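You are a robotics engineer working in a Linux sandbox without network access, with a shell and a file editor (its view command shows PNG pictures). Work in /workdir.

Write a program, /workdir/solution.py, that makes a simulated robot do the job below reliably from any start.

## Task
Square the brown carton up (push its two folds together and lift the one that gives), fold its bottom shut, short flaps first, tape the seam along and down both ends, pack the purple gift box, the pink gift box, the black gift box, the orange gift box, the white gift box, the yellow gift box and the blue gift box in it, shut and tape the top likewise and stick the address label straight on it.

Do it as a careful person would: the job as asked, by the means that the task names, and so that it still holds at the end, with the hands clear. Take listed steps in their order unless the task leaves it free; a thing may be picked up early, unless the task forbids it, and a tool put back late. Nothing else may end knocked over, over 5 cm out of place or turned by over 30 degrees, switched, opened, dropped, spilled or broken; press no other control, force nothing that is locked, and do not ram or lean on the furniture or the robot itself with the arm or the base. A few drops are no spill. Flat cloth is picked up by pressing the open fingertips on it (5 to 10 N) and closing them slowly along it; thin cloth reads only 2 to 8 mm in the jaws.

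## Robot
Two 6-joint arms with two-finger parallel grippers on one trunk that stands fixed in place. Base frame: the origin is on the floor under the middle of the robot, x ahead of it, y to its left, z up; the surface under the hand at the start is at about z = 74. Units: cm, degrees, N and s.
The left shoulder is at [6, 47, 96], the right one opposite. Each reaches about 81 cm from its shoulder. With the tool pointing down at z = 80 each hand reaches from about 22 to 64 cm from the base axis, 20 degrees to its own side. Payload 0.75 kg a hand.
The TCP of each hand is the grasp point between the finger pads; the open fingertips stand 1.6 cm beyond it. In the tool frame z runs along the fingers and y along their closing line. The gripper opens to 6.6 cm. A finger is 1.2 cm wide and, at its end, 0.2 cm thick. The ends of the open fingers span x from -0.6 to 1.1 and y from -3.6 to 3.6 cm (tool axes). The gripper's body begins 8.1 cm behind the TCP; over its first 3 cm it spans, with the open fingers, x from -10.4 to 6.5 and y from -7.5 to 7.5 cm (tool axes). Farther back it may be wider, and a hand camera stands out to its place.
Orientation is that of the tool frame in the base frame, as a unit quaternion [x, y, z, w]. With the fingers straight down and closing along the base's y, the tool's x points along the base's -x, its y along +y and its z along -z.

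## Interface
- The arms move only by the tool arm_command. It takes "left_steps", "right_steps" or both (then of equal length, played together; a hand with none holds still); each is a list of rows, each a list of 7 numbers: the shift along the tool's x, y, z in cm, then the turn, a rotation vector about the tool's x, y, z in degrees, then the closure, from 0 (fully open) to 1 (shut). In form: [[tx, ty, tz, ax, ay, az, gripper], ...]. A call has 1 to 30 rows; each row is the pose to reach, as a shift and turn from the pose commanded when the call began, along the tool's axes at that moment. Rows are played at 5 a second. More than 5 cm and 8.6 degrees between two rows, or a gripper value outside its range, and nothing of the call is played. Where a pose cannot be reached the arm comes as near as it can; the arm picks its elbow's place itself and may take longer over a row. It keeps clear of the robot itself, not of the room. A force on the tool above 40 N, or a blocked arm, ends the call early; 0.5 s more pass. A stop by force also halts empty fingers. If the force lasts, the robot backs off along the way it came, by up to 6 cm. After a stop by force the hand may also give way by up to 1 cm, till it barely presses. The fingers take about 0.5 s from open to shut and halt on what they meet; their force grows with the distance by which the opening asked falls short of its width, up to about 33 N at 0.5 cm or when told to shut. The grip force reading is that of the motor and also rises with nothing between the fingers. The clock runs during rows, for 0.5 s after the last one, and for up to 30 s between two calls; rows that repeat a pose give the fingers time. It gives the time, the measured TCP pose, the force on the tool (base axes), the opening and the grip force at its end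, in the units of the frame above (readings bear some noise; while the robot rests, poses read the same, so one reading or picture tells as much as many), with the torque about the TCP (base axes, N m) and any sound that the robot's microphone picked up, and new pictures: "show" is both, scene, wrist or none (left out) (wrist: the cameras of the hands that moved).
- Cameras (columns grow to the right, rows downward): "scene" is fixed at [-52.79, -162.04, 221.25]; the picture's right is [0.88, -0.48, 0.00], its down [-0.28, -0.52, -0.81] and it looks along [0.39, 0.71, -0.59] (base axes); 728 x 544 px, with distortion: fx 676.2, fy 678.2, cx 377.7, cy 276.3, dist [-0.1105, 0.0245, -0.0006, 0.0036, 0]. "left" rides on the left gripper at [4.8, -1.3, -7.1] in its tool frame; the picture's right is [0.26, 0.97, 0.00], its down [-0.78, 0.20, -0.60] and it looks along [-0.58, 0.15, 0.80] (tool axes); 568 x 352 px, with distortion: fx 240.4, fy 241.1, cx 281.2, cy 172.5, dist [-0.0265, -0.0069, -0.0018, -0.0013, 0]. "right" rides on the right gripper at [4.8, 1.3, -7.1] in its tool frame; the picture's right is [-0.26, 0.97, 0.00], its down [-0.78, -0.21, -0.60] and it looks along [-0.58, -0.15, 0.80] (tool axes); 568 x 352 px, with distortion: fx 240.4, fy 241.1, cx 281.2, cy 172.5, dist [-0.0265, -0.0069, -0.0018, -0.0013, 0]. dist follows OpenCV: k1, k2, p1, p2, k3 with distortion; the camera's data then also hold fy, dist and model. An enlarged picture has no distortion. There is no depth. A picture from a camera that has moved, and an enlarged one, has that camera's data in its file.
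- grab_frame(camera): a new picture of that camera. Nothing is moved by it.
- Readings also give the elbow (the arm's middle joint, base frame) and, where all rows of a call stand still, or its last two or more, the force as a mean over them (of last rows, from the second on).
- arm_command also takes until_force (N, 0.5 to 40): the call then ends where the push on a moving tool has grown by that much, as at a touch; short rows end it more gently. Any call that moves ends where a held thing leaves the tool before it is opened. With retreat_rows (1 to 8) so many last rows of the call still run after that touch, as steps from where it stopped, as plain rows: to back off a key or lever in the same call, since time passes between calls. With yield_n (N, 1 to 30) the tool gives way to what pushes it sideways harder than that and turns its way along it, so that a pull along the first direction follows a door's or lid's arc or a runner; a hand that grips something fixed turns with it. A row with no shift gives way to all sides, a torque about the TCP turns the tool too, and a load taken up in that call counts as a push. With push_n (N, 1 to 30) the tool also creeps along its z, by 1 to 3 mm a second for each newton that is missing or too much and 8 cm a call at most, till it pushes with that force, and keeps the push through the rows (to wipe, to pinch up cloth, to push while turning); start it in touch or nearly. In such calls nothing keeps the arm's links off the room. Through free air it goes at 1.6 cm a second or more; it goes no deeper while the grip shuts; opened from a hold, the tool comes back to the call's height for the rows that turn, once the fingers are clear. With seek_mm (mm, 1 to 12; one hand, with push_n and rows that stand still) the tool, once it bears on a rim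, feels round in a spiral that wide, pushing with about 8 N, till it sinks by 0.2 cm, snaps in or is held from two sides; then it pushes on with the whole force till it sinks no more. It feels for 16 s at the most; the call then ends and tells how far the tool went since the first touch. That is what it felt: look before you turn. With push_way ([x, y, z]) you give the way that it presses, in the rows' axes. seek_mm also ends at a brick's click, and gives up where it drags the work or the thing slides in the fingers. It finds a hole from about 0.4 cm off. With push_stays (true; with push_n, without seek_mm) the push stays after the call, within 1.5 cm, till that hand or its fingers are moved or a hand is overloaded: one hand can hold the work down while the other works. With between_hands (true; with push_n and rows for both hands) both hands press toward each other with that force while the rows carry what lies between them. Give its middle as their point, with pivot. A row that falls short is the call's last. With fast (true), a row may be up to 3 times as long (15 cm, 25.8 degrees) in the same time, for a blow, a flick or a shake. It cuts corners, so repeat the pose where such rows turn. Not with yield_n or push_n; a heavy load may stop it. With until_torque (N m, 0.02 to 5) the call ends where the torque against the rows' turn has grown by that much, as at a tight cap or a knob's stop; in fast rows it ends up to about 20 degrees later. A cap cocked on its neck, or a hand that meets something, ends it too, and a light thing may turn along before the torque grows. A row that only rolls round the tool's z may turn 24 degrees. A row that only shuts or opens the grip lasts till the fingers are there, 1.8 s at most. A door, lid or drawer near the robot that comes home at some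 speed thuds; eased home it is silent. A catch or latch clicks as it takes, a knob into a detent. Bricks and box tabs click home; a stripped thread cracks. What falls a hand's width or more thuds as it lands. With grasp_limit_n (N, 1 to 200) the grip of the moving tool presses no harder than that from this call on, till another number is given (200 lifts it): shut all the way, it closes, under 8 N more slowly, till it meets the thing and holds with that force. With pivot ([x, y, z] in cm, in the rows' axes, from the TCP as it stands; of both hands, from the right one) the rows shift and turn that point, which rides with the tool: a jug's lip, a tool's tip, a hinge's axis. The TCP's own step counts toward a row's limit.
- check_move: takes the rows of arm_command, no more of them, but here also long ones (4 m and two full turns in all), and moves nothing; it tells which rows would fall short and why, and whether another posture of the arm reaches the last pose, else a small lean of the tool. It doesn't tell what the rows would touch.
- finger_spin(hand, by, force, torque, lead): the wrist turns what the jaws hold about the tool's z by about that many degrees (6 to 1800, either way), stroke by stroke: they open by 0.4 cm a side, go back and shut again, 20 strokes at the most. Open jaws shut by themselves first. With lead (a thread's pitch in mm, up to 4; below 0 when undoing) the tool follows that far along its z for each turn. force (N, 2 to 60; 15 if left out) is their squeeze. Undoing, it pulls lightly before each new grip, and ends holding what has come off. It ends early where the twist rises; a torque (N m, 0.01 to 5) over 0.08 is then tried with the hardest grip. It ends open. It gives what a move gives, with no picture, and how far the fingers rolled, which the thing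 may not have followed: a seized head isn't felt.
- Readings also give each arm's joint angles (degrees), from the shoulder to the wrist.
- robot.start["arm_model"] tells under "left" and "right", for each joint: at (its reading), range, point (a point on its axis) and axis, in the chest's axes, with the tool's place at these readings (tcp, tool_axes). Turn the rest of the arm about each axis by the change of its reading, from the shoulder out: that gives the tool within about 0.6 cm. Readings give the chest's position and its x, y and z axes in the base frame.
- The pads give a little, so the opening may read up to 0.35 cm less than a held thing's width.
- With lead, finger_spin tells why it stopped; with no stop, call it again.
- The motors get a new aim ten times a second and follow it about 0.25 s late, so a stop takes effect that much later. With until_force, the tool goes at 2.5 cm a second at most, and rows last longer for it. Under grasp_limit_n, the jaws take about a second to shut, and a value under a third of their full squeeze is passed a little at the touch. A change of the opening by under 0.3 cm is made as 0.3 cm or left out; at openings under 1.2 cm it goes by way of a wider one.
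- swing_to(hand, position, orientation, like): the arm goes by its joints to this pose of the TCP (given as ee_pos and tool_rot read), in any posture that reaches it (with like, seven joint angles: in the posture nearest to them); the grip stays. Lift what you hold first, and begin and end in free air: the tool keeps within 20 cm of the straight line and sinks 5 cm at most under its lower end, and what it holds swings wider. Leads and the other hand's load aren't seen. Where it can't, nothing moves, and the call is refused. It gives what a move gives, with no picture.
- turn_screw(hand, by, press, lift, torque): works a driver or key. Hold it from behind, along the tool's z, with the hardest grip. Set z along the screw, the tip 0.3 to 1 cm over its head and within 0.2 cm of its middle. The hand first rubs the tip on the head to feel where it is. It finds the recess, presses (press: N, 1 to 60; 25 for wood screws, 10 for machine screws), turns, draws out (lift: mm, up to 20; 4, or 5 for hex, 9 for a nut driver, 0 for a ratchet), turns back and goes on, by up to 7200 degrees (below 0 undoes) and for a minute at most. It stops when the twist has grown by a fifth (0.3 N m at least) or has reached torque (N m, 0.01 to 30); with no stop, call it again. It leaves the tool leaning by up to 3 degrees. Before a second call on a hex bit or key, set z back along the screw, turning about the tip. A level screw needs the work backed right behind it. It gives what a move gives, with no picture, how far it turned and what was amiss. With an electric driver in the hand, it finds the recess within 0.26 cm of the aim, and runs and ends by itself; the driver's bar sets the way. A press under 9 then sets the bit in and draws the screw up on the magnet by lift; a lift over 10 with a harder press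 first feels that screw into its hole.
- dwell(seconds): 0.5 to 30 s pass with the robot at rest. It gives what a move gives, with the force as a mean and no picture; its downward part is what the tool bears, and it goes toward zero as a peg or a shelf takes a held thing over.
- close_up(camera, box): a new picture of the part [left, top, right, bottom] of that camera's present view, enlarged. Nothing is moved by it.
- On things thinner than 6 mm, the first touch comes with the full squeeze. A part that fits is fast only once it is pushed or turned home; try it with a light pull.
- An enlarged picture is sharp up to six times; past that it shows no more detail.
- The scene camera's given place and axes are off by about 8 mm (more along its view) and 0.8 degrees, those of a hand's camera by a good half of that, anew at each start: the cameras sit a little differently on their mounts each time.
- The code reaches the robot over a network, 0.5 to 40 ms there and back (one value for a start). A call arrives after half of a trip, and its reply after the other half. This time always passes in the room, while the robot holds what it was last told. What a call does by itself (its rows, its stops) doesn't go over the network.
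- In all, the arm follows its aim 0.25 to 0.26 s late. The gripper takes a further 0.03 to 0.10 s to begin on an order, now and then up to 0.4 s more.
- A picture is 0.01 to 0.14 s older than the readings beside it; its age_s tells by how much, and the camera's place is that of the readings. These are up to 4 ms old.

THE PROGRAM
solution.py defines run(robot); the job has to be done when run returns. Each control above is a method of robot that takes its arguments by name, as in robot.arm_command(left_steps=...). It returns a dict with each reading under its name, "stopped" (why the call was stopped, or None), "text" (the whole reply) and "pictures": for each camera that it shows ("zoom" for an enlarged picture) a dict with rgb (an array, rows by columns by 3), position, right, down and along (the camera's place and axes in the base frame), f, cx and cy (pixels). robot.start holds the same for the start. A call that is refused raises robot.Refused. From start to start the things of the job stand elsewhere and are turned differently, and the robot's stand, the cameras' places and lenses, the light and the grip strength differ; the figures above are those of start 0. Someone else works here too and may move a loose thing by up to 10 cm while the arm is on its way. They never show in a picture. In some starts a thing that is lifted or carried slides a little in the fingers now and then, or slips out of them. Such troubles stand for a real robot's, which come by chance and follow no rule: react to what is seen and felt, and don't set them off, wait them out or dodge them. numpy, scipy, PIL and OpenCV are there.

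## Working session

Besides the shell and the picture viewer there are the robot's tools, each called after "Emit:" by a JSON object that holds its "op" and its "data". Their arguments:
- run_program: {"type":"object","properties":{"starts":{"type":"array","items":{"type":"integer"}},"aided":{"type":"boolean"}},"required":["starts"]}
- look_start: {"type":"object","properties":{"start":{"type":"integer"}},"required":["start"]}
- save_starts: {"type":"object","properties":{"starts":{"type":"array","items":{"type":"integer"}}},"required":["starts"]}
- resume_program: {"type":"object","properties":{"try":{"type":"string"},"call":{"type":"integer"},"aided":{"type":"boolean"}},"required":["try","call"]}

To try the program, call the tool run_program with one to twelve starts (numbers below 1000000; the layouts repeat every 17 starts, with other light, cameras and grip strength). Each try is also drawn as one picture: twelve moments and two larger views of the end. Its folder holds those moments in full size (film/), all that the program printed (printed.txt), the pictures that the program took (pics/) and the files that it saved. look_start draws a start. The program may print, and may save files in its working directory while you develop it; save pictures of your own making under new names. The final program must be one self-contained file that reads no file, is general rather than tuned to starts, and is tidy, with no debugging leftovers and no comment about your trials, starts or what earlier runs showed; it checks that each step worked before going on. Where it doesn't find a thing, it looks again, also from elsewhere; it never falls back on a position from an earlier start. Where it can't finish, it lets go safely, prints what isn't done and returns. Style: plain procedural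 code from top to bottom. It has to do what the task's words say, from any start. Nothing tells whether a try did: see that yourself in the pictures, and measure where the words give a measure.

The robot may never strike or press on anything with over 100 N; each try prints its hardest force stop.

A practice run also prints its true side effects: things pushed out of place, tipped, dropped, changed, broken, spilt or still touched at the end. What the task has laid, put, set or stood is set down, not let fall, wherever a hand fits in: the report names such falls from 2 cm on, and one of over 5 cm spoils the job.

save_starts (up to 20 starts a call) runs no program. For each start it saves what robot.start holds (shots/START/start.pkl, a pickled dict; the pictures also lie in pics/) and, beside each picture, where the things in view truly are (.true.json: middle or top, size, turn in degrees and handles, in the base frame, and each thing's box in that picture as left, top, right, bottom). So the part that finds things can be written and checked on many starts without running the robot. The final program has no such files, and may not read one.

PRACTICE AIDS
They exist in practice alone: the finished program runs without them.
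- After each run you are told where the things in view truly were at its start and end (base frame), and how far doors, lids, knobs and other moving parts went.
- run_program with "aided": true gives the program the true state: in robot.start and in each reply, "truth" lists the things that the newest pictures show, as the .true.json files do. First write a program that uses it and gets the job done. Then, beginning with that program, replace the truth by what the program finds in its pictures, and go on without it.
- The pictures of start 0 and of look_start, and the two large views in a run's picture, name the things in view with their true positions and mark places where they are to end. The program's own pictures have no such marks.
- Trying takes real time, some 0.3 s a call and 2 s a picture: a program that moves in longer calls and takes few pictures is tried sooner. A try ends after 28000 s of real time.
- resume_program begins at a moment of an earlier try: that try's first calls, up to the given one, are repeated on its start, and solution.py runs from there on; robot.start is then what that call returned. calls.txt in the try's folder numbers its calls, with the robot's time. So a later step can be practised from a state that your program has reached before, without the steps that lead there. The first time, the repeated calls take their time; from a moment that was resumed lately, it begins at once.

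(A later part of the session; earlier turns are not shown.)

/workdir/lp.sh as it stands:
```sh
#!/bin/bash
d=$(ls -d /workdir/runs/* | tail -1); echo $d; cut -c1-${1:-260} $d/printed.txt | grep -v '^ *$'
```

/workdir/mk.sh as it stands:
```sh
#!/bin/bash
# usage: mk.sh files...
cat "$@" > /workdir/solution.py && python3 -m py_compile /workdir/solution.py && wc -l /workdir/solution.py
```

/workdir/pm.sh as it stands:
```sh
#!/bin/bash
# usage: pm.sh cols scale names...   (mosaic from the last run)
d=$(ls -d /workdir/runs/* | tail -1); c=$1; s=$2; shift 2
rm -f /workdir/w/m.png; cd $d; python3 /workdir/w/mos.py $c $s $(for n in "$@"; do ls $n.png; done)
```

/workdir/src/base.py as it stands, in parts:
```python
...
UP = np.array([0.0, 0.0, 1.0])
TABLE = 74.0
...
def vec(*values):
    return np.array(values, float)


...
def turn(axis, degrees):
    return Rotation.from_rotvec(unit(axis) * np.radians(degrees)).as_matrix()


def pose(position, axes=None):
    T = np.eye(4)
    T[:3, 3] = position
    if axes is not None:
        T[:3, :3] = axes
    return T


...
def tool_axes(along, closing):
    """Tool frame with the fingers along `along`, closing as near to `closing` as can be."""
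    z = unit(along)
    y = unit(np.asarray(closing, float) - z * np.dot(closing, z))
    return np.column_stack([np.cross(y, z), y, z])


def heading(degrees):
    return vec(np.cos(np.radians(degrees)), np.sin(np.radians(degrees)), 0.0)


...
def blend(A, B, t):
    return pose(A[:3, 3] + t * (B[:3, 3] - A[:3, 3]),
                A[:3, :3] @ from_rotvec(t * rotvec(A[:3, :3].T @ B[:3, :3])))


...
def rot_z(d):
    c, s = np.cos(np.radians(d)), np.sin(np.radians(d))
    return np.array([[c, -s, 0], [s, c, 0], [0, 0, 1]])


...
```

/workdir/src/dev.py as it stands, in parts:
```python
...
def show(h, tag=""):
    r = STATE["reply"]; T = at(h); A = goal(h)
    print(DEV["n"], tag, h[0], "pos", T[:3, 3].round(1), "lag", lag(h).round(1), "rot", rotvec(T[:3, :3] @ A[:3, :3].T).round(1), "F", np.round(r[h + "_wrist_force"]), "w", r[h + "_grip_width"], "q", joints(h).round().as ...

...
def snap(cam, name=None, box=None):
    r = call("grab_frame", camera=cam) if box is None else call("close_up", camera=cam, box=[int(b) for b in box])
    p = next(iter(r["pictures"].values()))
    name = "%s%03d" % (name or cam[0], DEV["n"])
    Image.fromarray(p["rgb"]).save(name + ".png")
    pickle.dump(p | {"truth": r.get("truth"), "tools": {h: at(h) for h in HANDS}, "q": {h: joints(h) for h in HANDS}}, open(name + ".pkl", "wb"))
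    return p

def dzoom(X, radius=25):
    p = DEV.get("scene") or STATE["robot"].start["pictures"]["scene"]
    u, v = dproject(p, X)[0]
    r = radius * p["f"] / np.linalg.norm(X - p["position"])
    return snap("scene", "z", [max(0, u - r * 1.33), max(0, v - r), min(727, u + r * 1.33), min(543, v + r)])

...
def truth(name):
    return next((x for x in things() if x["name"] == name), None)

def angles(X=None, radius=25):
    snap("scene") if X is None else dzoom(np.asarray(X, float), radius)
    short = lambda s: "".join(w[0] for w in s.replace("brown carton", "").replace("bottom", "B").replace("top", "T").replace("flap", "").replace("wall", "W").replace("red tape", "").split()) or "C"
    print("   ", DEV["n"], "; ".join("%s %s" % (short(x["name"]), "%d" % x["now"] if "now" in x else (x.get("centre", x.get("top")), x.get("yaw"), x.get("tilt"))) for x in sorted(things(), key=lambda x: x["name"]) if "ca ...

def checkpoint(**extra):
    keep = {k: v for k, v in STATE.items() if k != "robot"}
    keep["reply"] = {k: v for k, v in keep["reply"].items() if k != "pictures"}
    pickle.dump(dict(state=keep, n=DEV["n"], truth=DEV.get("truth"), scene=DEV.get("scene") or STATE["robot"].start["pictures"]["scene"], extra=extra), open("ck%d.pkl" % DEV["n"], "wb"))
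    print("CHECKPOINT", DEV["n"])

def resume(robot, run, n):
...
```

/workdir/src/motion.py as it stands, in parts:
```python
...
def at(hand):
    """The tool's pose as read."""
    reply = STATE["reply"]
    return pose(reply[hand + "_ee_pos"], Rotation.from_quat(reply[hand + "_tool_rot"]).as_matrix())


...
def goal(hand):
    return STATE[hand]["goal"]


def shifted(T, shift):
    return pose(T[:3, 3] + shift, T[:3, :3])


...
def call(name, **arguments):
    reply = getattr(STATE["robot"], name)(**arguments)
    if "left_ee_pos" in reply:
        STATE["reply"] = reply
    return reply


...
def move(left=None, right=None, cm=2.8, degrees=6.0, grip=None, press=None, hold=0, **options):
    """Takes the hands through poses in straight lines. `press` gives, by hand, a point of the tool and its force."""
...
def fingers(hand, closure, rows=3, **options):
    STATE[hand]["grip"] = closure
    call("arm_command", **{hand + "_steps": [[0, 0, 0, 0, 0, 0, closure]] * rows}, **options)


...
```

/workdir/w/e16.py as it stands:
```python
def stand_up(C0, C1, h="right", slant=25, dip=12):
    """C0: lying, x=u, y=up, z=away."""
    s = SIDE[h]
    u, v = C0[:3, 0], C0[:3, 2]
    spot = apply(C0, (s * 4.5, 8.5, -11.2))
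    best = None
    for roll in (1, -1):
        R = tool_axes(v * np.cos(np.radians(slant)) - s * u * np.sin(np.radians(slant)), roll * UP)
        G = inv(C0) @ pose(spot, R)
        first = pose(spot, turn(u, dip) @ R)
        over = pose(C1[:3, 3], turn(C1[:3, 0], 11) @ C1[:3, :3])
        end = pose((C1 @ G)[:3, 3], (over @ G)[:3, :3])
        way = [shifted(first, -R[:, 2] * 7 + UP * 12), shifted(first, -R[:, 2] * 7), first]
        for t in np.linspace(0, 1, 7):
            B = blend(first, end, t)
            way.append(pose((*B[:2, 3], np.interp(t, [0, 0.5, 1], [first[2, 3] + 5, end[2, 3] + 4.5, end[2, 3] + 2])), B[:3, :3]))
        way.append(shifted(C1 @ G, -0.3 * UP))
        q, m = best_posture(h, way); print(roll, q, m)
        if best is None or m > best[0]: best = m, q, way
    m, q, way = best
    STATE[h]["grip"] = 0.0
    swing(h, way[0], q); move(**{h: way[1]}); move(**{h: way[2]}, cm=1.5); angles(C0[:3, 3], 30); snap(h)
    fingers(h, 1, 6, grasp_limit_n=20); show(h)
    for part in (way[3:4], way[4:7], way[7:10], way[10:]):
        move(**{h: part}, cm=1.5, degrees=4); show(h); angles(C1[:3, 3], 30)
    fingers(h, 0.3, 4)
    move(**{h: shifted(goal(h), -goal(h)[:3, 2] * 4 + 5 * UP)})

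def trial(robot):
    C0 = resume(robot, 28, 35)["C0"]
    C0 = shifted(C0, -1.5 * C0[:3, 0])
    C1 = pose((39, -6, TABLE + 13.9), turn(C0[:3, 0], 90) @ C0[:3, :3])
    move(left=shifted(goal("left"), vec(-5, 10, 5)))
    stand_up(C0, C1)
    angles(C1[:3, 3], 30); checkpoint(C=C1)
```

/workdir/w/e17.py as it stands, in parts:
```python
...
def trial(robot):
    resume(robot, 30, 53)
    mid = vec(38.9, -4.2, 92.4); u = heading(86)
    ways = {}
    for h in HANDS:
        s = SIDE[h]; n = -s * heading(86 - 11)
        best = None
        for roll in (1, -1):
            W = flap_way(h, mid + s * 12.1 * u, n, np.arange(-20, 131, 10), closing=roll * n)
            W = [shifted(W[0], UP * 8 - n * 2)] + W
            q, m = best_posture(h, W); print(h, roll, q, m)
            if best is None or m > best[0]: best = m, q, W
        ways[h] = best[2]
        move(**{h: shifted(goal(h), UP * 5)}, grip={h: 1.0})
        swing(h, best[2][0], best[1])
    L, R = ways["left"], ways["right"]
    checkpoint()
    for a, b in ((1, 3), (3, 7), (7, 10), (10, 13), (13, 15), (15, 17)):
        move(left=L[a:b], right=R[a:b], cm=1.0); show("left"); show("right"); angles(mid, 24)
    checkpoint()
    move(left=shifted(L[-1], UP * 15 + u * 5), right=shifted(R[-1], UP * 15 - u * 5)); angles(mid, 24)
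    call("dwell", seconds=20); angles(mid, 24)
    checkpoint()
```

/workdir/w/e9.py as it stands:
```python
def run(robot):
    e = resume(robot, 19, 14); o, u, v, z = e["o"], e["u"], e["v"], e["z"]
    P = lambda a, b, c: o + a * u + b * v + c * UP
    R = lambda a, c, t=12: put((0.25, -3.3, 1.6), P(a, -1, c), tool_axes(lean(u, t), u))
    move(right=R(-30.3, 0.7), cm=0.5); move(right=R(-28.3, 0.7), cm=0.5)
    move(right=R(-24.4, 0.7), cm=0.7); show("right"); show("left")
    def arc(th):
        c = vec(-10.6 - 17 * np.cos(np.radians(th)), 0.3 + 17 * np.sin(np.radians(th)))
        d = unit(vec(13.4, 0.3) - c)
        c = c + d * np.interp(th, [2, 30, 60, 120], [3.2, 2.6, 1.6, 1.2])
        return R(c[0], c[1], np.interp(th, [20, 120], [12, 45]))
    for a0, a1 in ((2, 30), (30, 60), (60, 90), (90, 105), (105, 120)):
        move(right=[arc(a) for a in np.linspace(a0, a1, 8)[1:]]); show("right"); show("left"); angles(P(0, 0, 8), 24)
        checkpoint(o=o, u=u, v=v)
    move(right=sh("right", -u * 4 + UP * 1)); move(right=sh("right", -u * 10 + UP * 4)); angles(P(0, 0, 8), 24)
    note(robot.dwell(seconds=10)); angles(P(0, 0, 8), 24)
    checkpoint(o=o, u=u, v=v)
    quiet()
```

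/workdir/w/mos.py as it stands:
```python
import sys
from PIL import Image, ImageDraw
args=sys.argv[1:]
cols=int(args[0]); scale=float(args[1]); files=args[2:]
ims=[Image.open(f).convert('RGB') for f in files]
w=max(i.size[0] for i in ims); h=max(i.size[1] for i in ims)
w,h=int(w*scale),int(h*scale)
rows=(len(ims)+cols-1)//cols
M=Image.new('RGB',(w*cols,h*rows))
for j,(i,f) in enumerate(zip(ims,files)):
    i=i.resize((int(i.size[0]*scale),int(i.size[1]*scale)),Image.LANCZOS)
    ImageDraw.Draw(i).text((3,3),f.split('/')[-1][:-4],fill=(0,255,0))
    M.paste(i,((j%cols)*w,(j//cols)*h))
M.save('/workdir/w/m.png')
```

```bash
cd /workdir && ./lp.sh 200 | head -20; ./pm.sh 4 0.5 'z0*'
```

```text
/workdir/runs/031_start14
left 1 [  31.95   16.81   72.2  -148.23  -81.7    14.87] 23.301193973021086
left -1 [31.77 17.85 70.66 31.76 82.23 14.97] 35.46341514217292
right 1 [ 28.23  -7.38 103.15  26.47  62.9   35.48] 35.14327908983885
right -1 [  28.85   -8.06  103.87   26.26   62.59 -143.92] 23.38618062676028
CHECKPOINT 57
58  l pos [40.6 10.1 98.9] lag [-0.   0.1 -0.2] rot [ 0.2  0.3 -0.1] F [-6.  4. -2.] w 0.0 q [35 21 80 33 70 11]
58  r pos [ 37.7 -18.6  98.9] lag [-0.  -0.1 -0.1] rot [-0.1  0.   0. ] F [-4. -4. -2.] w 0.0 q [ 32   0 110  30  49  31]
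    59 bB -10; bT 0; bW 112; i ([31.1, -1.0, 82.8], -84.0, None); lT 0; lW 67; rT 0; rW 67
60  l pos [39.5  6.5 98.7] lag [-0.1  0.1 -0.1] rot [ 0.2  0.2 -0.2] F [-5.  5. -0.] w 0.0 q [40 24 76 32 68 15]
60  r pos [ 38.6 -15.1  98.7] lag [-0.1 -0.1 -0.1] rot [-0.2 -0.   0.1] F [-4. -3. -2.] w 0.0 q [ 36   5 105  28  48  36]
    61 C ([35.6, -0.5, 74.2], -84.0, 0); bB -10; bT 0; bW 112; i ([31.1, -1.0, 82.8], -84.0, None); lT 0; lW 67; rW 67
62  l pos [39.   4.3 96.8] lag [-0.1 -0.  -0.2] rot [ 0.3  0.1 -0.2] F [-5.  7. -1.] w 0.0 q [42 27 75 32 65 16]
62  r pos [ 39.2 -12.8  96.8] lag [-0.   0.1 -0.1] rot [-0.1  0.  -0.1] F [-2. -2.  1.] w 0.0 q [ 38   9 102  28  45  37]
    63 bB -10; bT 0; bW 112; i ([31.1, -1.0, 82.8], -84.0, None); lT 0; lW 67; rT 0; rW 67
64  l pos [38.8  3.4 94.2] lag [ 0.   0.  -0.1] rot [ 0.  -0.3 -0. ] F [ 2. -2.  3.] w 0.0 q [43 29 77 33 61 15]
64  r pos [ 39.5 -11.9  94.3] lag [-0.  -0.1  0. ] rot [ 0.1  0.  -0.1] F [2. 1. 3.] w 0.0 q [ 39  12 103  30  40  35]
    65 bB -10; bT 0; bW 112; i ([31.1, -1.0, 82.8], -84.0, None); lT 0; lW 67; rT 0; rW 67
66  l pos [38.7  3.4 92.6] lag [-0.1 -0.1  0.3] rot [-0.3 -0.4 -0.1] F [ 1. -3.  4.] w 0.0 q [43 30 79 34 59 13]
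66  r pos [ 39.4 -12.   92.3] lag [-0.1  0.  -0. ] rot [ 0.  -0.1  0.2] F [1. 1. 3.] w 0.0 q [ 39  14 105  32  38  32]
```

View /workdir/w/m.png

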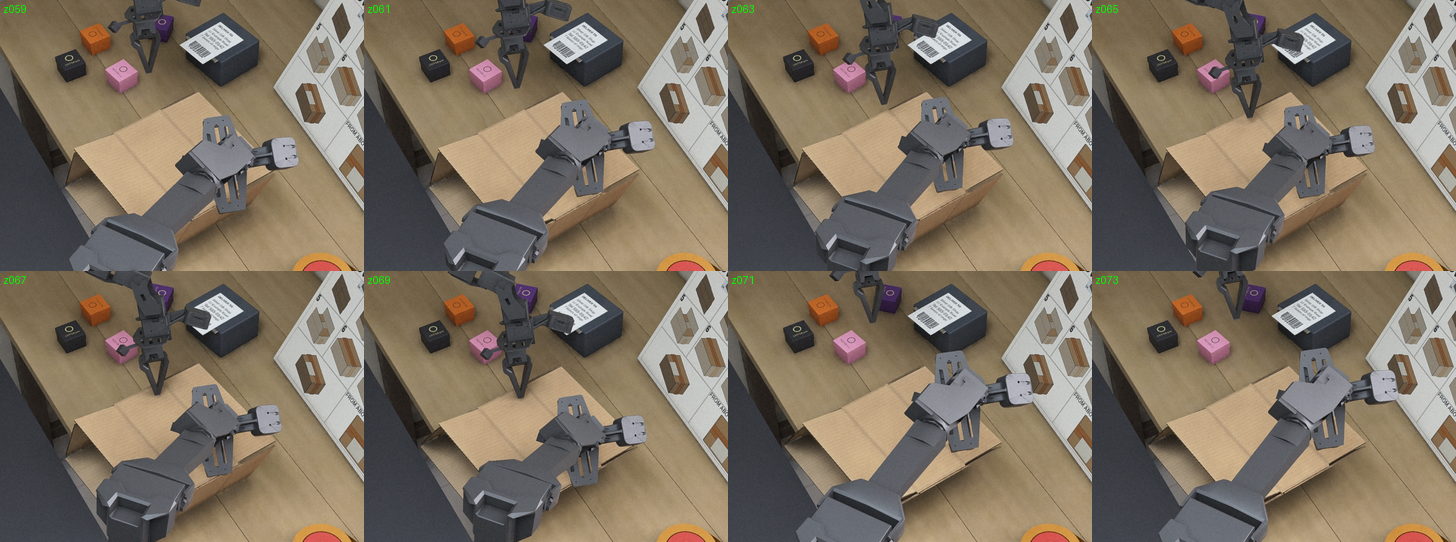

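```bash
cd /workdir && sed -i 's/move(\*\*{h: shifted(goal(h), UP \* 5)}, grip={h: 1.0})/move(**{h: shifted(goal(h), UP * 6)}); fingers(h, 1.0)/' w/e17.py && ./mk.sh src/base.py src/motion.py src/dev.py w/e17.py
```

```text
409 /workdir/solution.py
```

Emit:
{"op": "resume_program", "data": {"try": "030_start14", "call": 53, "aided": true}}

```text
start 14: the program ran to its end; ended at 115 s after 22 calls; force stops 0; side effects: none; picture: runs/032_start14/film.png
truly, at the start (base frame, cm): brown carton middle [45.9, 2.7, 74.2], turned -89.0 degrees; purple gift box middle [57.8, 40.5, 75.9], turned -136.0 degrees; brown carton inside top [41.4, 2.6, 82.8], turned -89.0 degrees; pink gift box middle [43.4, 30.6, 75.9], turned -79.0 degrees; black gift box middle [35.3, 38.9, 75.9], turned 1.0 degrees; orange gift box middle [43.5, 44.0, 75.9], turned 94.0 degrees; white gift box middle [33.1, -46.1, 75.9], turned 173.0 degrees; yellow gift box middle [46.2, -47.7, 75.9], turned 86.0 degrees; blue gift box middle [57.9, -45.5, 75.9], turned 121.0 degrees; address label middle [62.5, 25.3, 81.5], turned -79.0 degrees; brown carton left bottom flap middle [36.9, 6.1, 74.9], turned to 0.0 degrees (shut 90.0, open 0.0); brown carton back bottom flap middle [36.8, -14.4, 75.2], turned to 0.0 degrees (shut 90.0, open 0.0); brown carton left wall middle [45.9, 6.2, 74.9], turned to 2.0 degrees (shut 90.0, open 0.0); brown carton right bottom flap middle [37.2, -17.9, 74.5], turned to -0.0 degrees (shut 90.0, open 0.0); brown carton front bottom flap middle [36.5, 2.5, 74.2], turned to 0.0 degrees (shut 90.0, open 0.0); brown carton back wall middle [46.2, -14.3, 75.2], turned to 178.0 degrees (shut 90.0, open 0.0)
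truly, at the end (base frame, cm): purple gift box middle [57.8, 40.5, 75.9], turned -136.0 degrees; pink gift box middle [43.4, 30.6, 75.9], turned -79.0 degrees; black gift box middle [35.3, 38.9, 75.9], turned 1.0 degrees; orange gift box middle [43.5, 44.0, 75.9], turned 94.0 degrees; white gift box middle [33.1, -46.1, 75.9], turned 173.0 degrees; yellow gift box middle [46.2, -47.7, 75.9], turned 86.0 degrees; blue gift box middle [57.8, -46.2, 75.9], turned 118.0 degrees; address label middle [62.5, 25.3, 81.5], turned -79.0 degrees; brown carton back wall middle [36.2, -6.4, 88.3], turned to 126.0 degrees (shut 90.0, open 0.0); brown carton back top flap middle [45.5, -5.2, 88.3], turned to 0.4 degrees (shut 90.0, open 0.0); brown carton back bottom flap middle [26.9, -7.6, 89.1], turned to -10.1 degrees (shut 90.0, open 0.0); brown carton left top flap middle [42.9, 11.8, 81.4], turned to -0.8 degrees (shut 90.0, open 0.0); brown carton left wall middle [34.0, 10.6, 81.4], turned to 54.0 degrees (shut 90.0, open 0.0); brown carton right wall middle [37.1, -13.5, 81.1], turned to 54.0 degrees (shut 90.0, open 0.0); brown carton right top flap middle [46.0, -12.3, 81.1], turned to -0.3 degrees (shut 90.0, open 0.0); brown carton right bottom flap middle [28.2, -14.6, 81.2], turned to 1.0 degrees (shut 90.0, open 0.0)
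truly, parts that move: brown carton left bottom flap turns from 90 (shut) to 0 (open) degrees: 0 at the start, 0 to 0 on the way, 0 at the end; brown carton back bottom flap turns from 90 (shut) to 0 (open) degrees: 0 at the start, -11.1 to 0 on the way, -10.1 at the end; brown carton left wall turns from 90 (shut) to 0 (open) degrees: 2 at the start, 2 to 71 on the way, 54 at the end; brown carton right bottom flap turns from 90 (shut) to 0 (open) degrees: -0 at the start, -0.5 to 1 on the way, 1 at the end; brown carton front bottom flap turns from 90 (shut) to 0 (open) degrees: 0 at the start, 0 to 1.1 on the way, 1.1 at the end; brown carton back wall turns from 90 (shut) to 0 (open) degrees: 178 at the start, 109 to 178 on the way, 126 at the end; brown carton right wall turns from 90 (shut) to 0 (open) degrees: 71 at the start, 54 to 71 on the way, 54 at the end; brown carton back top flap turns from 90 (shut) to 0 (open) degrees: 0 at the start, 0 to 0.4 on the way, 0.4 at the end
.3, 82.8], -84.0, None); lT 0; lW 67; rW 67
68  l pos [38.7  3.3 92.6] lag [-0.1 -0.2  0.3] rot [-0.1  0.  -0.3] F [ 2. -2.  4.] w 0.0 q [43 30 78 34 60 13]
68  r pos [ 39.4 -11.9  92.3] lag [-0.1  0.1  0. ] rot [-0.1 -0.2  0.2] F [2. 1. 2.] w 0.0 q [ 39  14 105  32  38  32]
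    69 C ([35.1, -0.8, 74.2], -84.0, 0); bT 0; bW 112; i ([30.7, -1.3, 82.8], -84.0, None); lT 0; lW 67; rT 0; rW 67
70  l pos [39.   4.2 90.8] lag [-0.1 -0.1  0.2] rot [-0.2 -0.  -0.1] F [ 2. -2.  4.] w 0.0 q [42 31 81 36 57 10]
70  r pos [ 39.2 -12.8  90.6] lag [-0. -0. -0.] rot [ 0.  -0.2  0.3] F [1. 0. 3.] w 0.0 q [ 38  15 108  35  35  27]
    71 C ([35.0, 3.2, 74.2], -83.0, 0); bT 0; bW 125; i ([30.5, 2.7, 82.8], -83.0, None); lT 0; lW 54; rT 0; rW 54
CHECKPOINT 71
    73 C ([34.9, 3.5, 74.2], -83.0, 0); bB -10; bT 0; bW 126; i ([30.5, 3.0, 82.8], -83.0, None); lT 0; lW 54; rW 54
    75 C ([34.9, 3.5, 74.2], -83.0, 0); bB -10; bT 0; bW 126; i ([30.5, 3.0, 82.8], -83.0, None); lT 0; lW 54; rW 54
CHECKPOINT 75
```

```bash
cd /workdir && ./lp.sh 200 | sed -n 5,18p; ./pm.sh 4 0.5 'z0*'
```

```text
right -1 [  28.85   -8.06  103.87   26.26   62.59 -143.92] 23.38618062676028
CHECKPOINT 59
60  l pos [40.5 10.2 99. ] lag [-0.1  0.1 -0.1] rot [ 0.1  0.1 -0.1] F [-6.  5. -1.] w 0.0 q [35 21 81 33 70 11]
60  r pos [ 37.5 -18.7  99. ] lag [-0.2 -0.1 -0.1] rot [-0.3  0.2 -0.1] F [-4. -4. -0.] w 0.0 q [ 32  -1 110  29  49  32]
    61 C ([35.1, -0.8, 74.2], -84.0, 0); bB -10; bT 0; bW 112; i ([30.7, -1.3, 82.8], -84.0, None); lT 0; lW 67; rW 67
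62  l pos [39.6  6.4 98.7] lag [-0.   0.  -0.1] rot [ 0.2  0.2 -0.2] F [-6.  5. -2.] w 0.0 q [40 24 76 32 68 15]
62  r pos [ 38.6 -15.   98.7] lag [-0.1 -0.1 -0.1] rot [-0.2  0.1  0. ] F [-4. -3. -1.] w 0.0 q [ 36   5 104  28  48  36]
    63 C ([35.1, -0.8, 74.2], -84.0, 0); bB -10; bT 0; bW 112; i ([30.7, -1.3, 82.8], -84.0, None); lT 0; lW 67; rW 67
64  l pos [38.9  4.3 96.8] lag [-0.1  0.  -0.1] rot [ 0.3  0.1 -0.2] F [-6.  5. -1.] w 0.0 q [42 27 75 32 66 16]
64  r pos [ 39.1 -12.8  96.8] lag [-0.1 -0.  -0.1] rot [-0.4  0.1  0. ] F [-4. -4.  0.] w 0.0 q [ 38   9 102  28  45  37]
    65 C ([35.1, -0.8, 74.2], -84.0, 0); bB -10; bT 0; bW 112; i ([30.7, -1.3, 82.8], -84.0, None); lT 0; lW 67; rW 67
66  l pos [38.7  3.4 94.2] lag [-0.1  0.1 -0. ] rot [ 0.2  0.2 -0.2] F [ 1. -2.  2.] w 0.0 q [43 29 77 33 62 15]
66  r pos [ 39.5 -11.9  94.2] lag [ 0.  -0.  -0.1] rot [-0.1 -0.2  0.1] F [ 2. -0.  2.] w 0.0 q [ 39  12 103  30  40  35]
    67 C ([35.1, -0.8, 74.2], -84.0, 0); bB -10; bT 0; bW 112; i ([30.7, -1.3, 82.8], -84.0, None); lT 0; lW 67; rW 67
```

View /workdir/w/m.png

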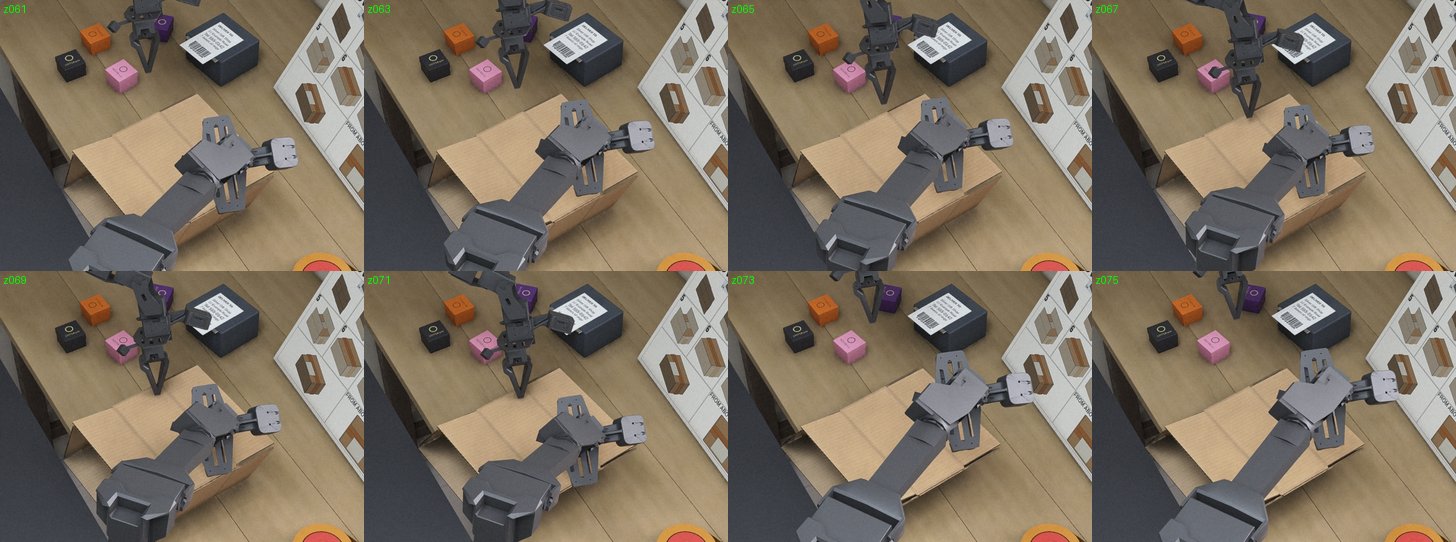

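```bash
cd /workdir && d=$(ls -d runs/* | tail -1); ls $d/film; sed -n 52,62p $d/calls.txt | cut -c1-250; rm -f w/m.png; python3 w/mos.py 3 0.55 $(ls $d/film/*.png | head -6)
```

```text
00_73s.png
01_73s.png
02_78s.png
03_78s.png
04_86s.png
05_86s.png
06_91s.png
07_91s.png
08_115s.png
09_115s.png
10_115s.png
11_115s.png
52 72.0 s arm_command
53 72.5 s close_up
54 73.7 s arm_command
55 75.6 s arm_command
56 77.3 s swing_to
57 78.5 s arm_command
58 81.0 s arm_command
59 83.2 s swing_to
60 85.8 s arm_command
61 85.8 s close_up
62 87.4 s arm_command
```

View /workdir/w/m.png

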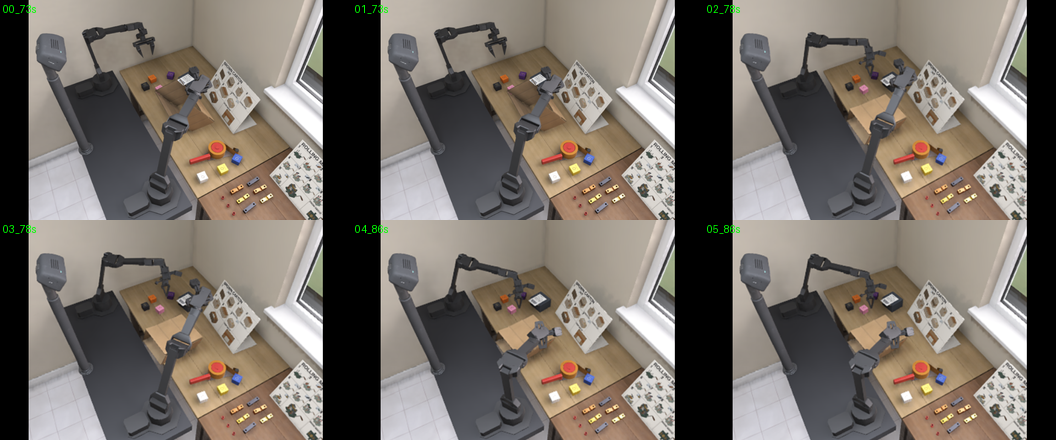

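```bash
cd /workdir && cat > w/e18.py <<'E'

def trial(robot):
    resume(robot, 30, 53)
    print(robot.start["time_s"], robot.start.get("right_grip_width"))
    for k in range(3):
        angles((38.9, -4.2, 90), 30); call("dwell", seconds=0.5)
E
./mk.sh src/base.py src/motion.py src/dev.py w/e18.py; tail -8 runs/030_start14/calls.txt; sed -n 46,53p runs/032_start14/calls.txt
```

```text
383 /workdir/solution.py
46 63.9 s close_up
47 67.6 s arm_command
48 67.6 s close_up
49 69.0 s arm_command
50 69.0 s close_up
51 70.7 s arm_command
52 72.0 s arm_command
53 72.0 s close_up
46 63.9 s close_up
47 67.6 s arm_command
48 67.6 s close_up
49 69.0 s arm_command
50 69.0 s close_up
51 70.7 s arm_command
52 72.0 s arm_command
53 72.5 s close_up
```

Emit:
{"op": "resume_program", "data": {"try": "030_start14", "call": 53, "aided": true}}

```text
start 14: the program ran to its end; ended at 76 s after 6 calls; force stops 0; side effects: order carton back bottom is still touched; picture: runs/033_start14/film.png
truly, at the start (base frame, cm): brown carton middle [45.9, 2.7, 74.2], turned -89.0 degrees; purple gift box middle [57.8, 40.5, 75.9], turned -136.0 degrees; brown carton inside top [41.4, 2.6, 82.8], turned -89.0 degrees; pink gift box middle [43.4, 30.6, 75.9], turned -79.0 degrees; black gift box middle [35.3, 38.9, 75.9], turned 1.0 degrees; orange gift box middle [43.5, 44.0, 75.9], turned 94.0 degrees; white gift box middle [33.1, -46.1, 75.9], turned 173.0 degrees; yellow gift box middle [46.2, -47.7, 75.9], turned 86.0 degrees; blue gift box middle [57.9, -45.5, 75.9], turned 121.0 degrees; address label middle [62.5, 25.3, 81.5], turned -79.0 degrees; brown carton left bottom flap middle [36.9, 6.1, 74.9], turned to 0.0 degrees (shut 90.0, open 0.0);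 brown carton back bottom flap middle [36.8, -14.4, 75.2], turned to 0.0 degrees (shut 90.0, open 0.0); brown carton left wall middle [45.9, 6.2, 74.9], turned to 2.0 degrees (shut 90.0, open 0.0); brown carton right bottom flap middle [37.2, -17.9, 74.5], turned to -0.0 degrees (shut 90.0, open 0.0); brown carton front bottom flap middle [36.5, 2.5, 74.2], turned to 0.0 degrees (shut 90.0, open 0.0); brown carton back wall middle [46.2, -14.3, 75.2], turned to 178.0 degrees (shut 90.0, open 0.0)
truly, at the end (base frame, cm): brown carton middle [38.5, -0.6, 85.1], turned -94.0 degrees; purple gift box middle [57.8, 40.5, 75.9], turned -136.0 degrees; brown carton inside top [43.1, -0.9, 93.7], turned -94.0 degrees; pink gift box middle [43.4, 30.6, 75.9], turned -79.0 degrees; black gift box middle [35.3, 38.9, 75.9], turned 1.0 degrees; orange gift box middle [43.5, 44.0, 75.9], turned 94.0 degrees; white gift box middle [33.1, -46.1, 75.9], turned 173.0 degrees; yellow gift box middle [46.2, -47.7, 75.9], turned 86.0 degrees; blue gift box middle [57.8, -46.2, 75.9], turned 118.0 degrees; address label middle [62.5, 25.3, 81.5], turned -79.0 degrees; brown carton back bottom flap middle [47.0, -6.8, 102.6], turned to -11.1 degrees (shut 90.0, open 0.0); brown carton right bottom flap middle [39.0, -15.6, 97.1], turned to -0.5 degrees (shut 90.0, open 0.0); brown carton back wall middle [51.6, -7.1, 94.4], turned to 109.0 degrees (shut 90.0, open 0.0); brown carton right wall middle [44.2, -16.0, 89.7], turned to 71.0 degrees (shut 90.0, open 0.0); brown carton front bottom flap middle [33.3, -0.2, 92.9], turned to 1.1 degrees (shut 90.0, open 0.0); brown carton back top flap middle [56.9, -7.5, 86.7], turned to 0.0 degrees (shut 90.0, open 0.0)
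truly, parts that move: brown carton left bottom flap turns from 90 (shut) to 0 (open) degrees: 0 at the start, 0 to 0 on the way, 0 at the end; brown carton back bottom flap turns from 90 (shut) to 0 (open) degrees: 0 at the start, -11.1 to 0 on the way, -11.1 at the end; brown carton left wall turns from 90 (shut) to 0 (open) degrees: 2 at the start, 2 to 2 on the way, 2 at the end; brown carton right bottom flap turns from 90 (shut) to 0 (open) degrees: -0 at the start, -0.5 to -0 on the way, -0.5 at the end; brown carton front bottom flap turns from 90 (shut) to 0 (open) degrees: 0 at the start, 0 to 1.1 on the way, 1.1 at the end; brown carton back wall turns from 90 (shut) to 0 (open) degrees: 178 at the start, 109 to 178 on the way, 109 at the end; brown carton right wall turns from 90 (shut) to 0 (open) degrees: 71 at the start, 71 to 71 on the way, 71 at the end; brown carton back top flap turns from 90 (shut) to 0 (open) degrees: 0 at the start, 0 to 0 on the way, 0 at the end
72.5 4.62
    54 C ([38.5, -0.6, 85.1], -94.0, 55); bB -11; bT 0; bW 109; fB 1; i ([43.1, -0.9, 93.7], -94.0, None); rB 0; rW 71
    56 C ([38.5, -0.6, 85.1], -94.0, 55); bB -11; bT 0; bW 109; fB 1; i ([43.1, -0.9, 93.7], -94.0, None); rB 0; rW 71
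    58 C ([38.5, -0.6, 85.1], -94.0, 55); bB -11; bT 0; bW 109; fB 1; i ([43.1, -0.9, 93.7], -94.0, None); rB 0; rW 71
```

```bash
cd /workdir && ./pm.sh 4 0.5 ../030_start14/z053 'z0*'
```

```text
(no output)
```

View /workdir/w/m.png

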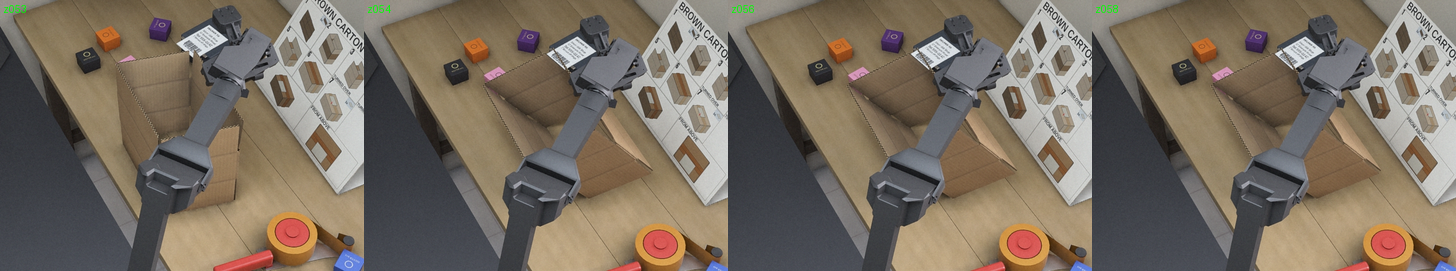

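```bash
cd /workdir && cat > w/e18.py <<'E'

def trial(robot):
    resume(robot, 30, 53)
    snap("right"); dzoom(at("right")[:3, 3], 9); show("right")
    move(left=pose((36, 22, 112), tool_axes(vec(0.5, -0.5, -0.7), vec(-1, -1, 0)) @ rot_z(180)))
    snap("left")
    fingers("right", 0.0, 4); snap("right"); angles((38.9, -4.2, 90), 30)
E
./mk.sh src/base.py src/motion.py src/dev.py w/e18.py
```

```text
384 /workdir/solution.py
```

Emit:
{"op": "resume_program", "data": {"try": "030_start14", "call": 53, "aided": true}}

```text
start 14: the program ran to its end; ended at 81 s after 7 calls; force stops 0; side effects: order carton back bottom is still touched; picture: runs/034_start14/film.png
truly, at the start (base frame, cm): brown carton middle [45.9, 2.7, 74.2], turned -89.0 degrees; purple gift box middle [57.8, 40.5, 75.9], turned -136.0 degrees; brown carton inside top [41.4, 2.6, 82.8], turned -89.0 degrees; pink gift box middle [43.4, 30.6, 75.9], turned -79.0 degrees; black gift box middle [35.3, 38.9, 75.9], turned 1.0 degrees; orange gift box middle [43.5, 44.0, 75.9], turned 94.0 degrees; white gift box middle [33.1, -46.1, 75.9], turned 173.0 degrees; yellow gift box middle [46.2, -47.7, 75.9], turned 86.0 degrees; blue gift box middle [57.9, -45.5, 75.9], turned 121.0 degrees; address label middle [62.5, 25.3, 81.5], turned -79.0 degrees; brown carton left bottom flap middle [36.9, 6.1, 74.9], turned to 0.0 degrees (shut 90.0, open 0.0); brown carton back bottom flap middle [36.8, -14.4, 75.2], turned to 0.0 degrees (shut 90.0, open 0.0); brown carton left wall middle [45.9, 6.2, 74.9], turned to 2.0 degrees (shut 90.0, open 0.0); brown carton right bottom flap middle [37.2, -17.9, 74.5], turned to -0.0 degrees (shut 90.0, open 0.0); brown carton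 front bottom flap middle [36.5, 2.5, 74.2], turned to 0.0 degrees (shut 90.0, open 0.0); brown carton back wall middle [46.2, -14.3, 75.2], turned to 178.0 degrees (shut 90.0, open 0.0)
truly, at the end (base frame, cm): brown carton middle [38.2, -0.6, 84.8], turned -94.0 degrees; purple gift box middle [57.8, 40.5, 75.9], turned -136.0 degrees; brown carton inside top [42.5, -0.9, 93.6], turned -94.0 degrees; pink gift box middle [43.4, 30.6, 75.9], turned -79.0 degrees; black gift box middle [35.3, 38.9, 75.9], turned 1.0 degrees; orange gift box middle [43.5, 44.0, 75.9], turned 94.0 degrees; white gift box middle [33.1, -46.1, 75.9], turned 173.0 degrees; yellow gift box middle [46.2, -47.7, 75.9], turned 86.0 degrees; blue gift box middle [57.8, -46.2, 75.9], turned 118.0 degrees; address label middle [62.5, 25.3, 81.5], turned -79.0 degrees; brown carton back bottom flap middle [46.1, -6.7, 102.6], turned to -10.7 degrees (shut 90.0, open 0.0); brown carton right bottom flap middle [38.3, -15.6, 96.9], turned to -0.5 degrees (shut 90.0, open 0.0); brown carton back wall middle [51.0, -7.0, 94.6], turned to 109.0 degrees (shut 90.0, open 0.0); brown carton right wall middle [43.6, -15.9, 89.7], turned to 71.0 degrees (shut 90.0, open 0.0); brown carton left bottom flap middle [40.2, 8.7, 97.0], turned to -0.0 degrees (shut 90.0, open 0.0); brown carton back top flap middle [56.5, -7.4, 87.0], turned to 0.0 degrees (shut 90.0, open 0.0)
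truly, parts that move: brown carton left bottom flap turns from 90 (shut) to 0 (open) degrees: 0 at the start, 0 to 0 on the way, -0 at the end; brown carton back bottom flap turns from 90 (shut) to 0 (open) degrees: 0 at the start, -11.1 to 0 on the way, -10.7 at the end; brown carton left wall turns from 90 (shut) to 0 (open) degrees: 2 at the start, 2 to 2 on the way, 2 at the end; brown carton right bottom flap turns from 90 (shut) to 0 (open) degrees: -0 at the start, -0.5 to -0 on the way, -0.5 at the end; brown carton front bottom flap turns from 90 (shut) to 0 (open) degrees: 0 at the start, 0 to 1.1 on the way, 1.1 at the end; brown carton back wall turns from 90 (shut) to 0 (open) degrees: 178 at the start, 109 to 178 on the way, 109 at the end; brown carton right wall turns from 90 (shut) to 0 (open) degrees: 71 at the start, 71 to 71 on the way, 71 at the end; brown carton back top flap turns from 90 (shut) to 0 (open) degrees: 0 at the start, 0 to 0 on the way, 0 at the end
55  r pos [ 47.1 -12.5 107.5] lag [-0.   0.1  0.1] rot [ 0.1 -0.1  0.2] F [-5. -2. -3.] w 4.59 q [ 33  27  53  20  86 -54]
    60 C ([38.2, -0.6, 84.8], -94.0, 54); bB -10; bT 0; bW 109; i ([42.5, -0.9, 93.6], -94.0, None); lB 0; rB 0; rW 71
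```

```bash
cd /workdir && ./pm.sh 3 0.7 'r0*' 'l0*' 'z0*'
```

```text
(no output)
```

View /workdir/w/m.png

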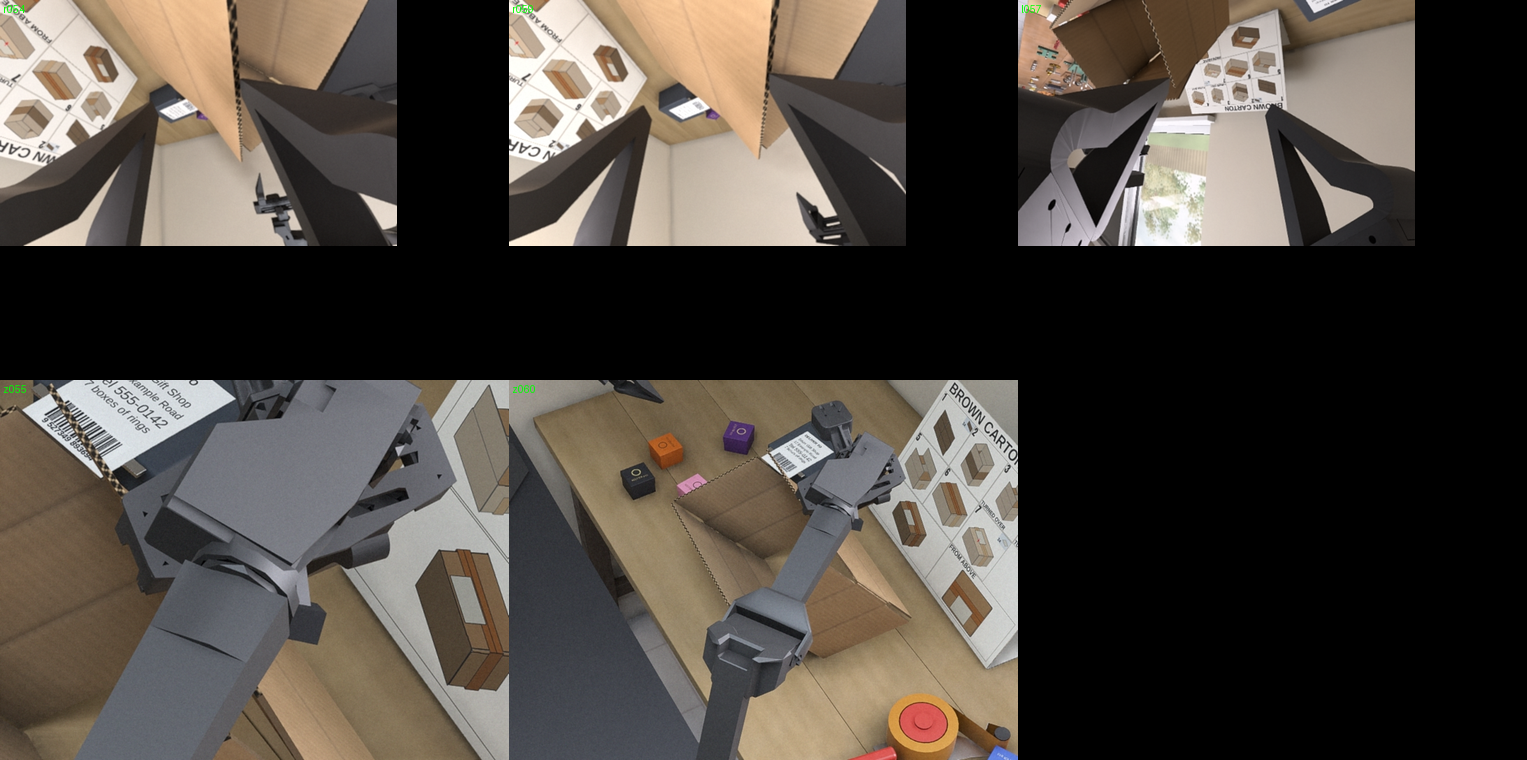

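```bash
cd /workdir && python3 - <<'E'
s=open('w/e16.py').read()
s=s[:s.index('def trial')]
s=s.replace("""        for t in np.linspace(0, 1, 7):
            B = blend(first, end, t)
            way.append(pose((*B[:2, 3], np.interp(t, [0, 0.5, 1], [first[2, 3] + 5, end[2, 3] + 4.5, end[2, 3] + 2])), B[:3, :3]))""",
"""        for t in np.linspace(0, 1, 7):
            B = blend(first, end, t)
            tilt = np.radians(dip + t * (101 - dip) - 8 + np.array([-4, 0, 4]))
            way.append(pose((*B[:2, 3], TABLE + 2 + (17.2 * np.cos(tilt) + 25.2 * np.sin(tilt)).max()), B[:3, :3]))""")
s=s.replace("; angles(C0[:3, 3], 30); snap(h)","").replace("fingers(h, 0.3, 4)","fingers(h, 0.5, 4)").replace("+ 5 * UP","+ 7 * UP")
open('w/up.py','w').write(s)
s=open('w/e17.py').read()
s=s.replace("""    resume(robot, 30, 53)
    mid = vec(38.9, -4.2, 92.4); u = heading(86)""","""    C0 = resume(robot, 28, 35)["C0"]
    C0 = shifted(C0, -1.5 * C0[:3, 0])
    C1 = pose((39, -6, TABLE + 13.9), turn(C0[:3, 0], 90) @ C0[:3, :3])
    move(left=shifted(goal("left"), vec(-5, 10, 5)))
    stand_up(C0, C1)
    angles(C1[:3, 3], 30)
    c, b = truth("brown carton"), truth("brown carton back wall")
    mid = (vec(*c["centre"]) + b["centre"]) / 2; mid[2] = 92.4; u = heading(c["yaw"] + 180); skew = b["now"] - 90
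    checkpoint(mid=mid, u=u, skew=skew)""").replace("heading(86 - 11)","turn(UP, -skew) @ u").replace("move(**{h: shifted(goal(h), UP * 6)}); ","")
s=s.replace('show("left"); show("right"); ','').replace('seconds=20','seconds=10')
open('w/e17.py','w').write(s)
E
./mk.sh src/base.py src/motion.py src/dev.py w/up.py w/e17.py
```

```text
446 /workdir/solution.py
```

Emit:
{"op": "resume_program", "data": {"try": "028_start14", "call": 35, "aided": true}}

```text
start 14: the program ran to its end; ended at 88 s after 33 calls; force stops 0; side effects: order carton left bottom is still touched; order carton right bottom is still touched; order carton back bottom is still touched; picture: runs/035_start14/film.png
truly, at the start (base frame, cm): brown carton middle [45.9, 2.7, 74.2], turned -89.0 degrees; purple gift box middle [57.8, 40.5, 75.9], turned -136.0 degrees; brown carton inside top [41.4, 2.6, 82.8], turned -89.0 degrees; pink gift box middle [43.4, 30.6, 75.9], turned -79.0 degrees; black gift box middle [35.3, 38.9, 75.9], turned 1.0 degrees; orange gift box middle [43.5, 44.0, 75.9], turned 94.0 degrees; white gift box middle [33.1, -46.1, 75.9], turned 173.0 degrees; yellow gift box middle [46.2, -47.7, 75.9], turned 86.0 degrees; blue gift box middle [57.9, -45.5, 75.9], turned 121.0 degrees; address label middle [62.5, 25.3, 81.5], turned -79.0 degrees; brown carton left bottom flap middle [36.9, 6.1, 74.9], turned to 0.0 degrees (shut 90.0, open 0.0); brown carton back bottom flap middle [36.8, -14.4, 75.2], turned to 0.0 degrees (shut 90.0, open 0.0); brown carton left wall middle [45.9, 6.2, 74.9], turned to 2.0 degrees (shut 90.0, open 0.0); brown carton right bottom flap middle [37.2, -17.9, 74.5], turned to -0.0 degrees (shut 90.0, open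 0.0); brown carton front bottom flap middle [36.5, 2.5, 74.2], turned to 0.0 degrees (shut 90.0, open 0.0); brown carton back wall middle [46.2, -14.3, 75.2], turned to 178.0 degrees (shut 90.0, open 0.0)
truly, at the end (base frame, cm): brown carton middle [30.5, -4.5, 87.6], turned -95.0 degrees; purple gift box middle [57.8, 40.5, 75.9], turned -136.0 degrees; brown carton inside top [39.2, -5.3, 92.1], turned -95.0 degrees; pink gift box middle [43.4, 30.6, 75.9], turned -79.0 degrees; black gift box middle [35.3, 38.9, 75.9], turned 1.0 degrees; orange gift box middle [43.5, 44.0, 75.9], turned 94.0 degrees; white gift box middle [33.1, -46.1, 75.9], turned 173.0 degrees; yellow gift box middle [46.2, -47.7, 75.9], turned 86.0 degrees; blue gift box middle [57.8, -46.2, 75.9], turned 118.0 degrees; address label middle [62.5, 25.3, 81.5], turned -79.0 degrees; brown carton right bottom flap middle [38.6, -14.0, 90.2], turned to 119.0 degrees (shut 90.0, open 0.0); brown carton left bottom flap middle [39.7, 2.6, 90.6], turned to 113.1 degrees (shut 90.0, open 0.0); brown carton right wall middle [38.1, -17.7, 87.6], turned to 87.7 degrees (shut 90.0, open 0.0); brown carton left wall middle [40.2, 6.5, 87.6], turned to 87.7 degrees (shut 90.0, open 0.0); brown carton back wall middle [47.8, -6.7, 87.6], turned to 92.3 degrees (shut 90.0, open 0.0); brown carton front bottom flap middle [30.4, -4.5, 97.0], turned to -1.5 degrees (shut 90.0, open 0.0)
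truly, parts that move: brown carton left bottom flap turns from 90 (shut) to 0 (open) degrees: 0 at the start, 0 to 113.1 on the way, 113.1 at the end; brown carton back bottom flap turns from 90 (shut) to 0 (open) degrees: 0 at the start, -2.8 to 0 on the way, -1.5 at the end; brown carton left wall turns from 90 (shut) to 0 (open) degrees: 2 at the start, 2 to 87.7 on the way, 87.7 at the end; brown carton right bottom flap turns from 90 (shut) to 0 (open) degrees: -0 at the start, -0.5 to 119 on the way, 119 at the end; brown carton front bottom flap turns from 90 (shut) to 0 (open) degrees: 0 at the start, -1.9 to 1.1 on the way, -1.5 at the end; brown carton back wall turns from 90 (shut) to 0 (open) degrees: 178 at the start, 92.3 to 178 on the way, 92.3 at the end; brown carton back top flap turns from 90 (shut) to 0 (open) degrees: 0 at the start, 0 to 0 on the way, 0 at the end; brown carton right wall turns from 90 (shut) to 0 (open) degrees: 85.5 at the start, 85.2 to 87.7 on the way, 87.7 at the end
72.71 30.66 78.1  20.57] 35.519468513719204
right 1 [ 25.16  -6.29 101.97  29.08  66.87  27.39] 35.18348363228621
right -1 [  25.67   -7.05  102.8  -151.05  -66.57   27.84] 23.950551131050474
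CHECKPOINT 55
    57 C ([30.4, -3.8, 87.6], -95.0, 90); bB 0; fB 1; i ([39.0, -4.6, 92.1], -95.0, None); lB 0; lW 85; rB 0; rW 85
    59 C ([30.7, -3.9, 87.6], -95.0, 90); bB 0; fB 0; i ([39.3, -4.6, 92.1], -95.0, None); lB 24; lW 85; rB 24; rW 85
    61 C ([30.8, -4.1, 87.6], -95.0, 90); bB -1; fB -1; i ([39.4, -4.9, 92.1], -95.0, None); lB 56; lW 86; rB 54; rW 86
    63 C ([30.6, -4.5, 87.6], -95.0, 90); bB -1; fB -1; i ([39.2, -5.3, 92.1], -95.0, None); lB 86; lW 87; rB 83; rW 87
    65 C ([30.5, -4.5, 87.6], -95.0, 90); bB -1; bW 92; i ([39.2, -5.3, 92.1], -95.0, None); lB 108; lW 87; rB 101; rW 87
    67 C ([30.5, -4.5, 87.6], -95.0, 90); bW 92; fB -1; i ([39.2, -5.3, 92.1], -95.0, None); lB 113; lW 87; rB 118; rW 87
CHECKPOINT 67
TROUBLE 67 row 1 steps farther than a row can; nothing moved
```

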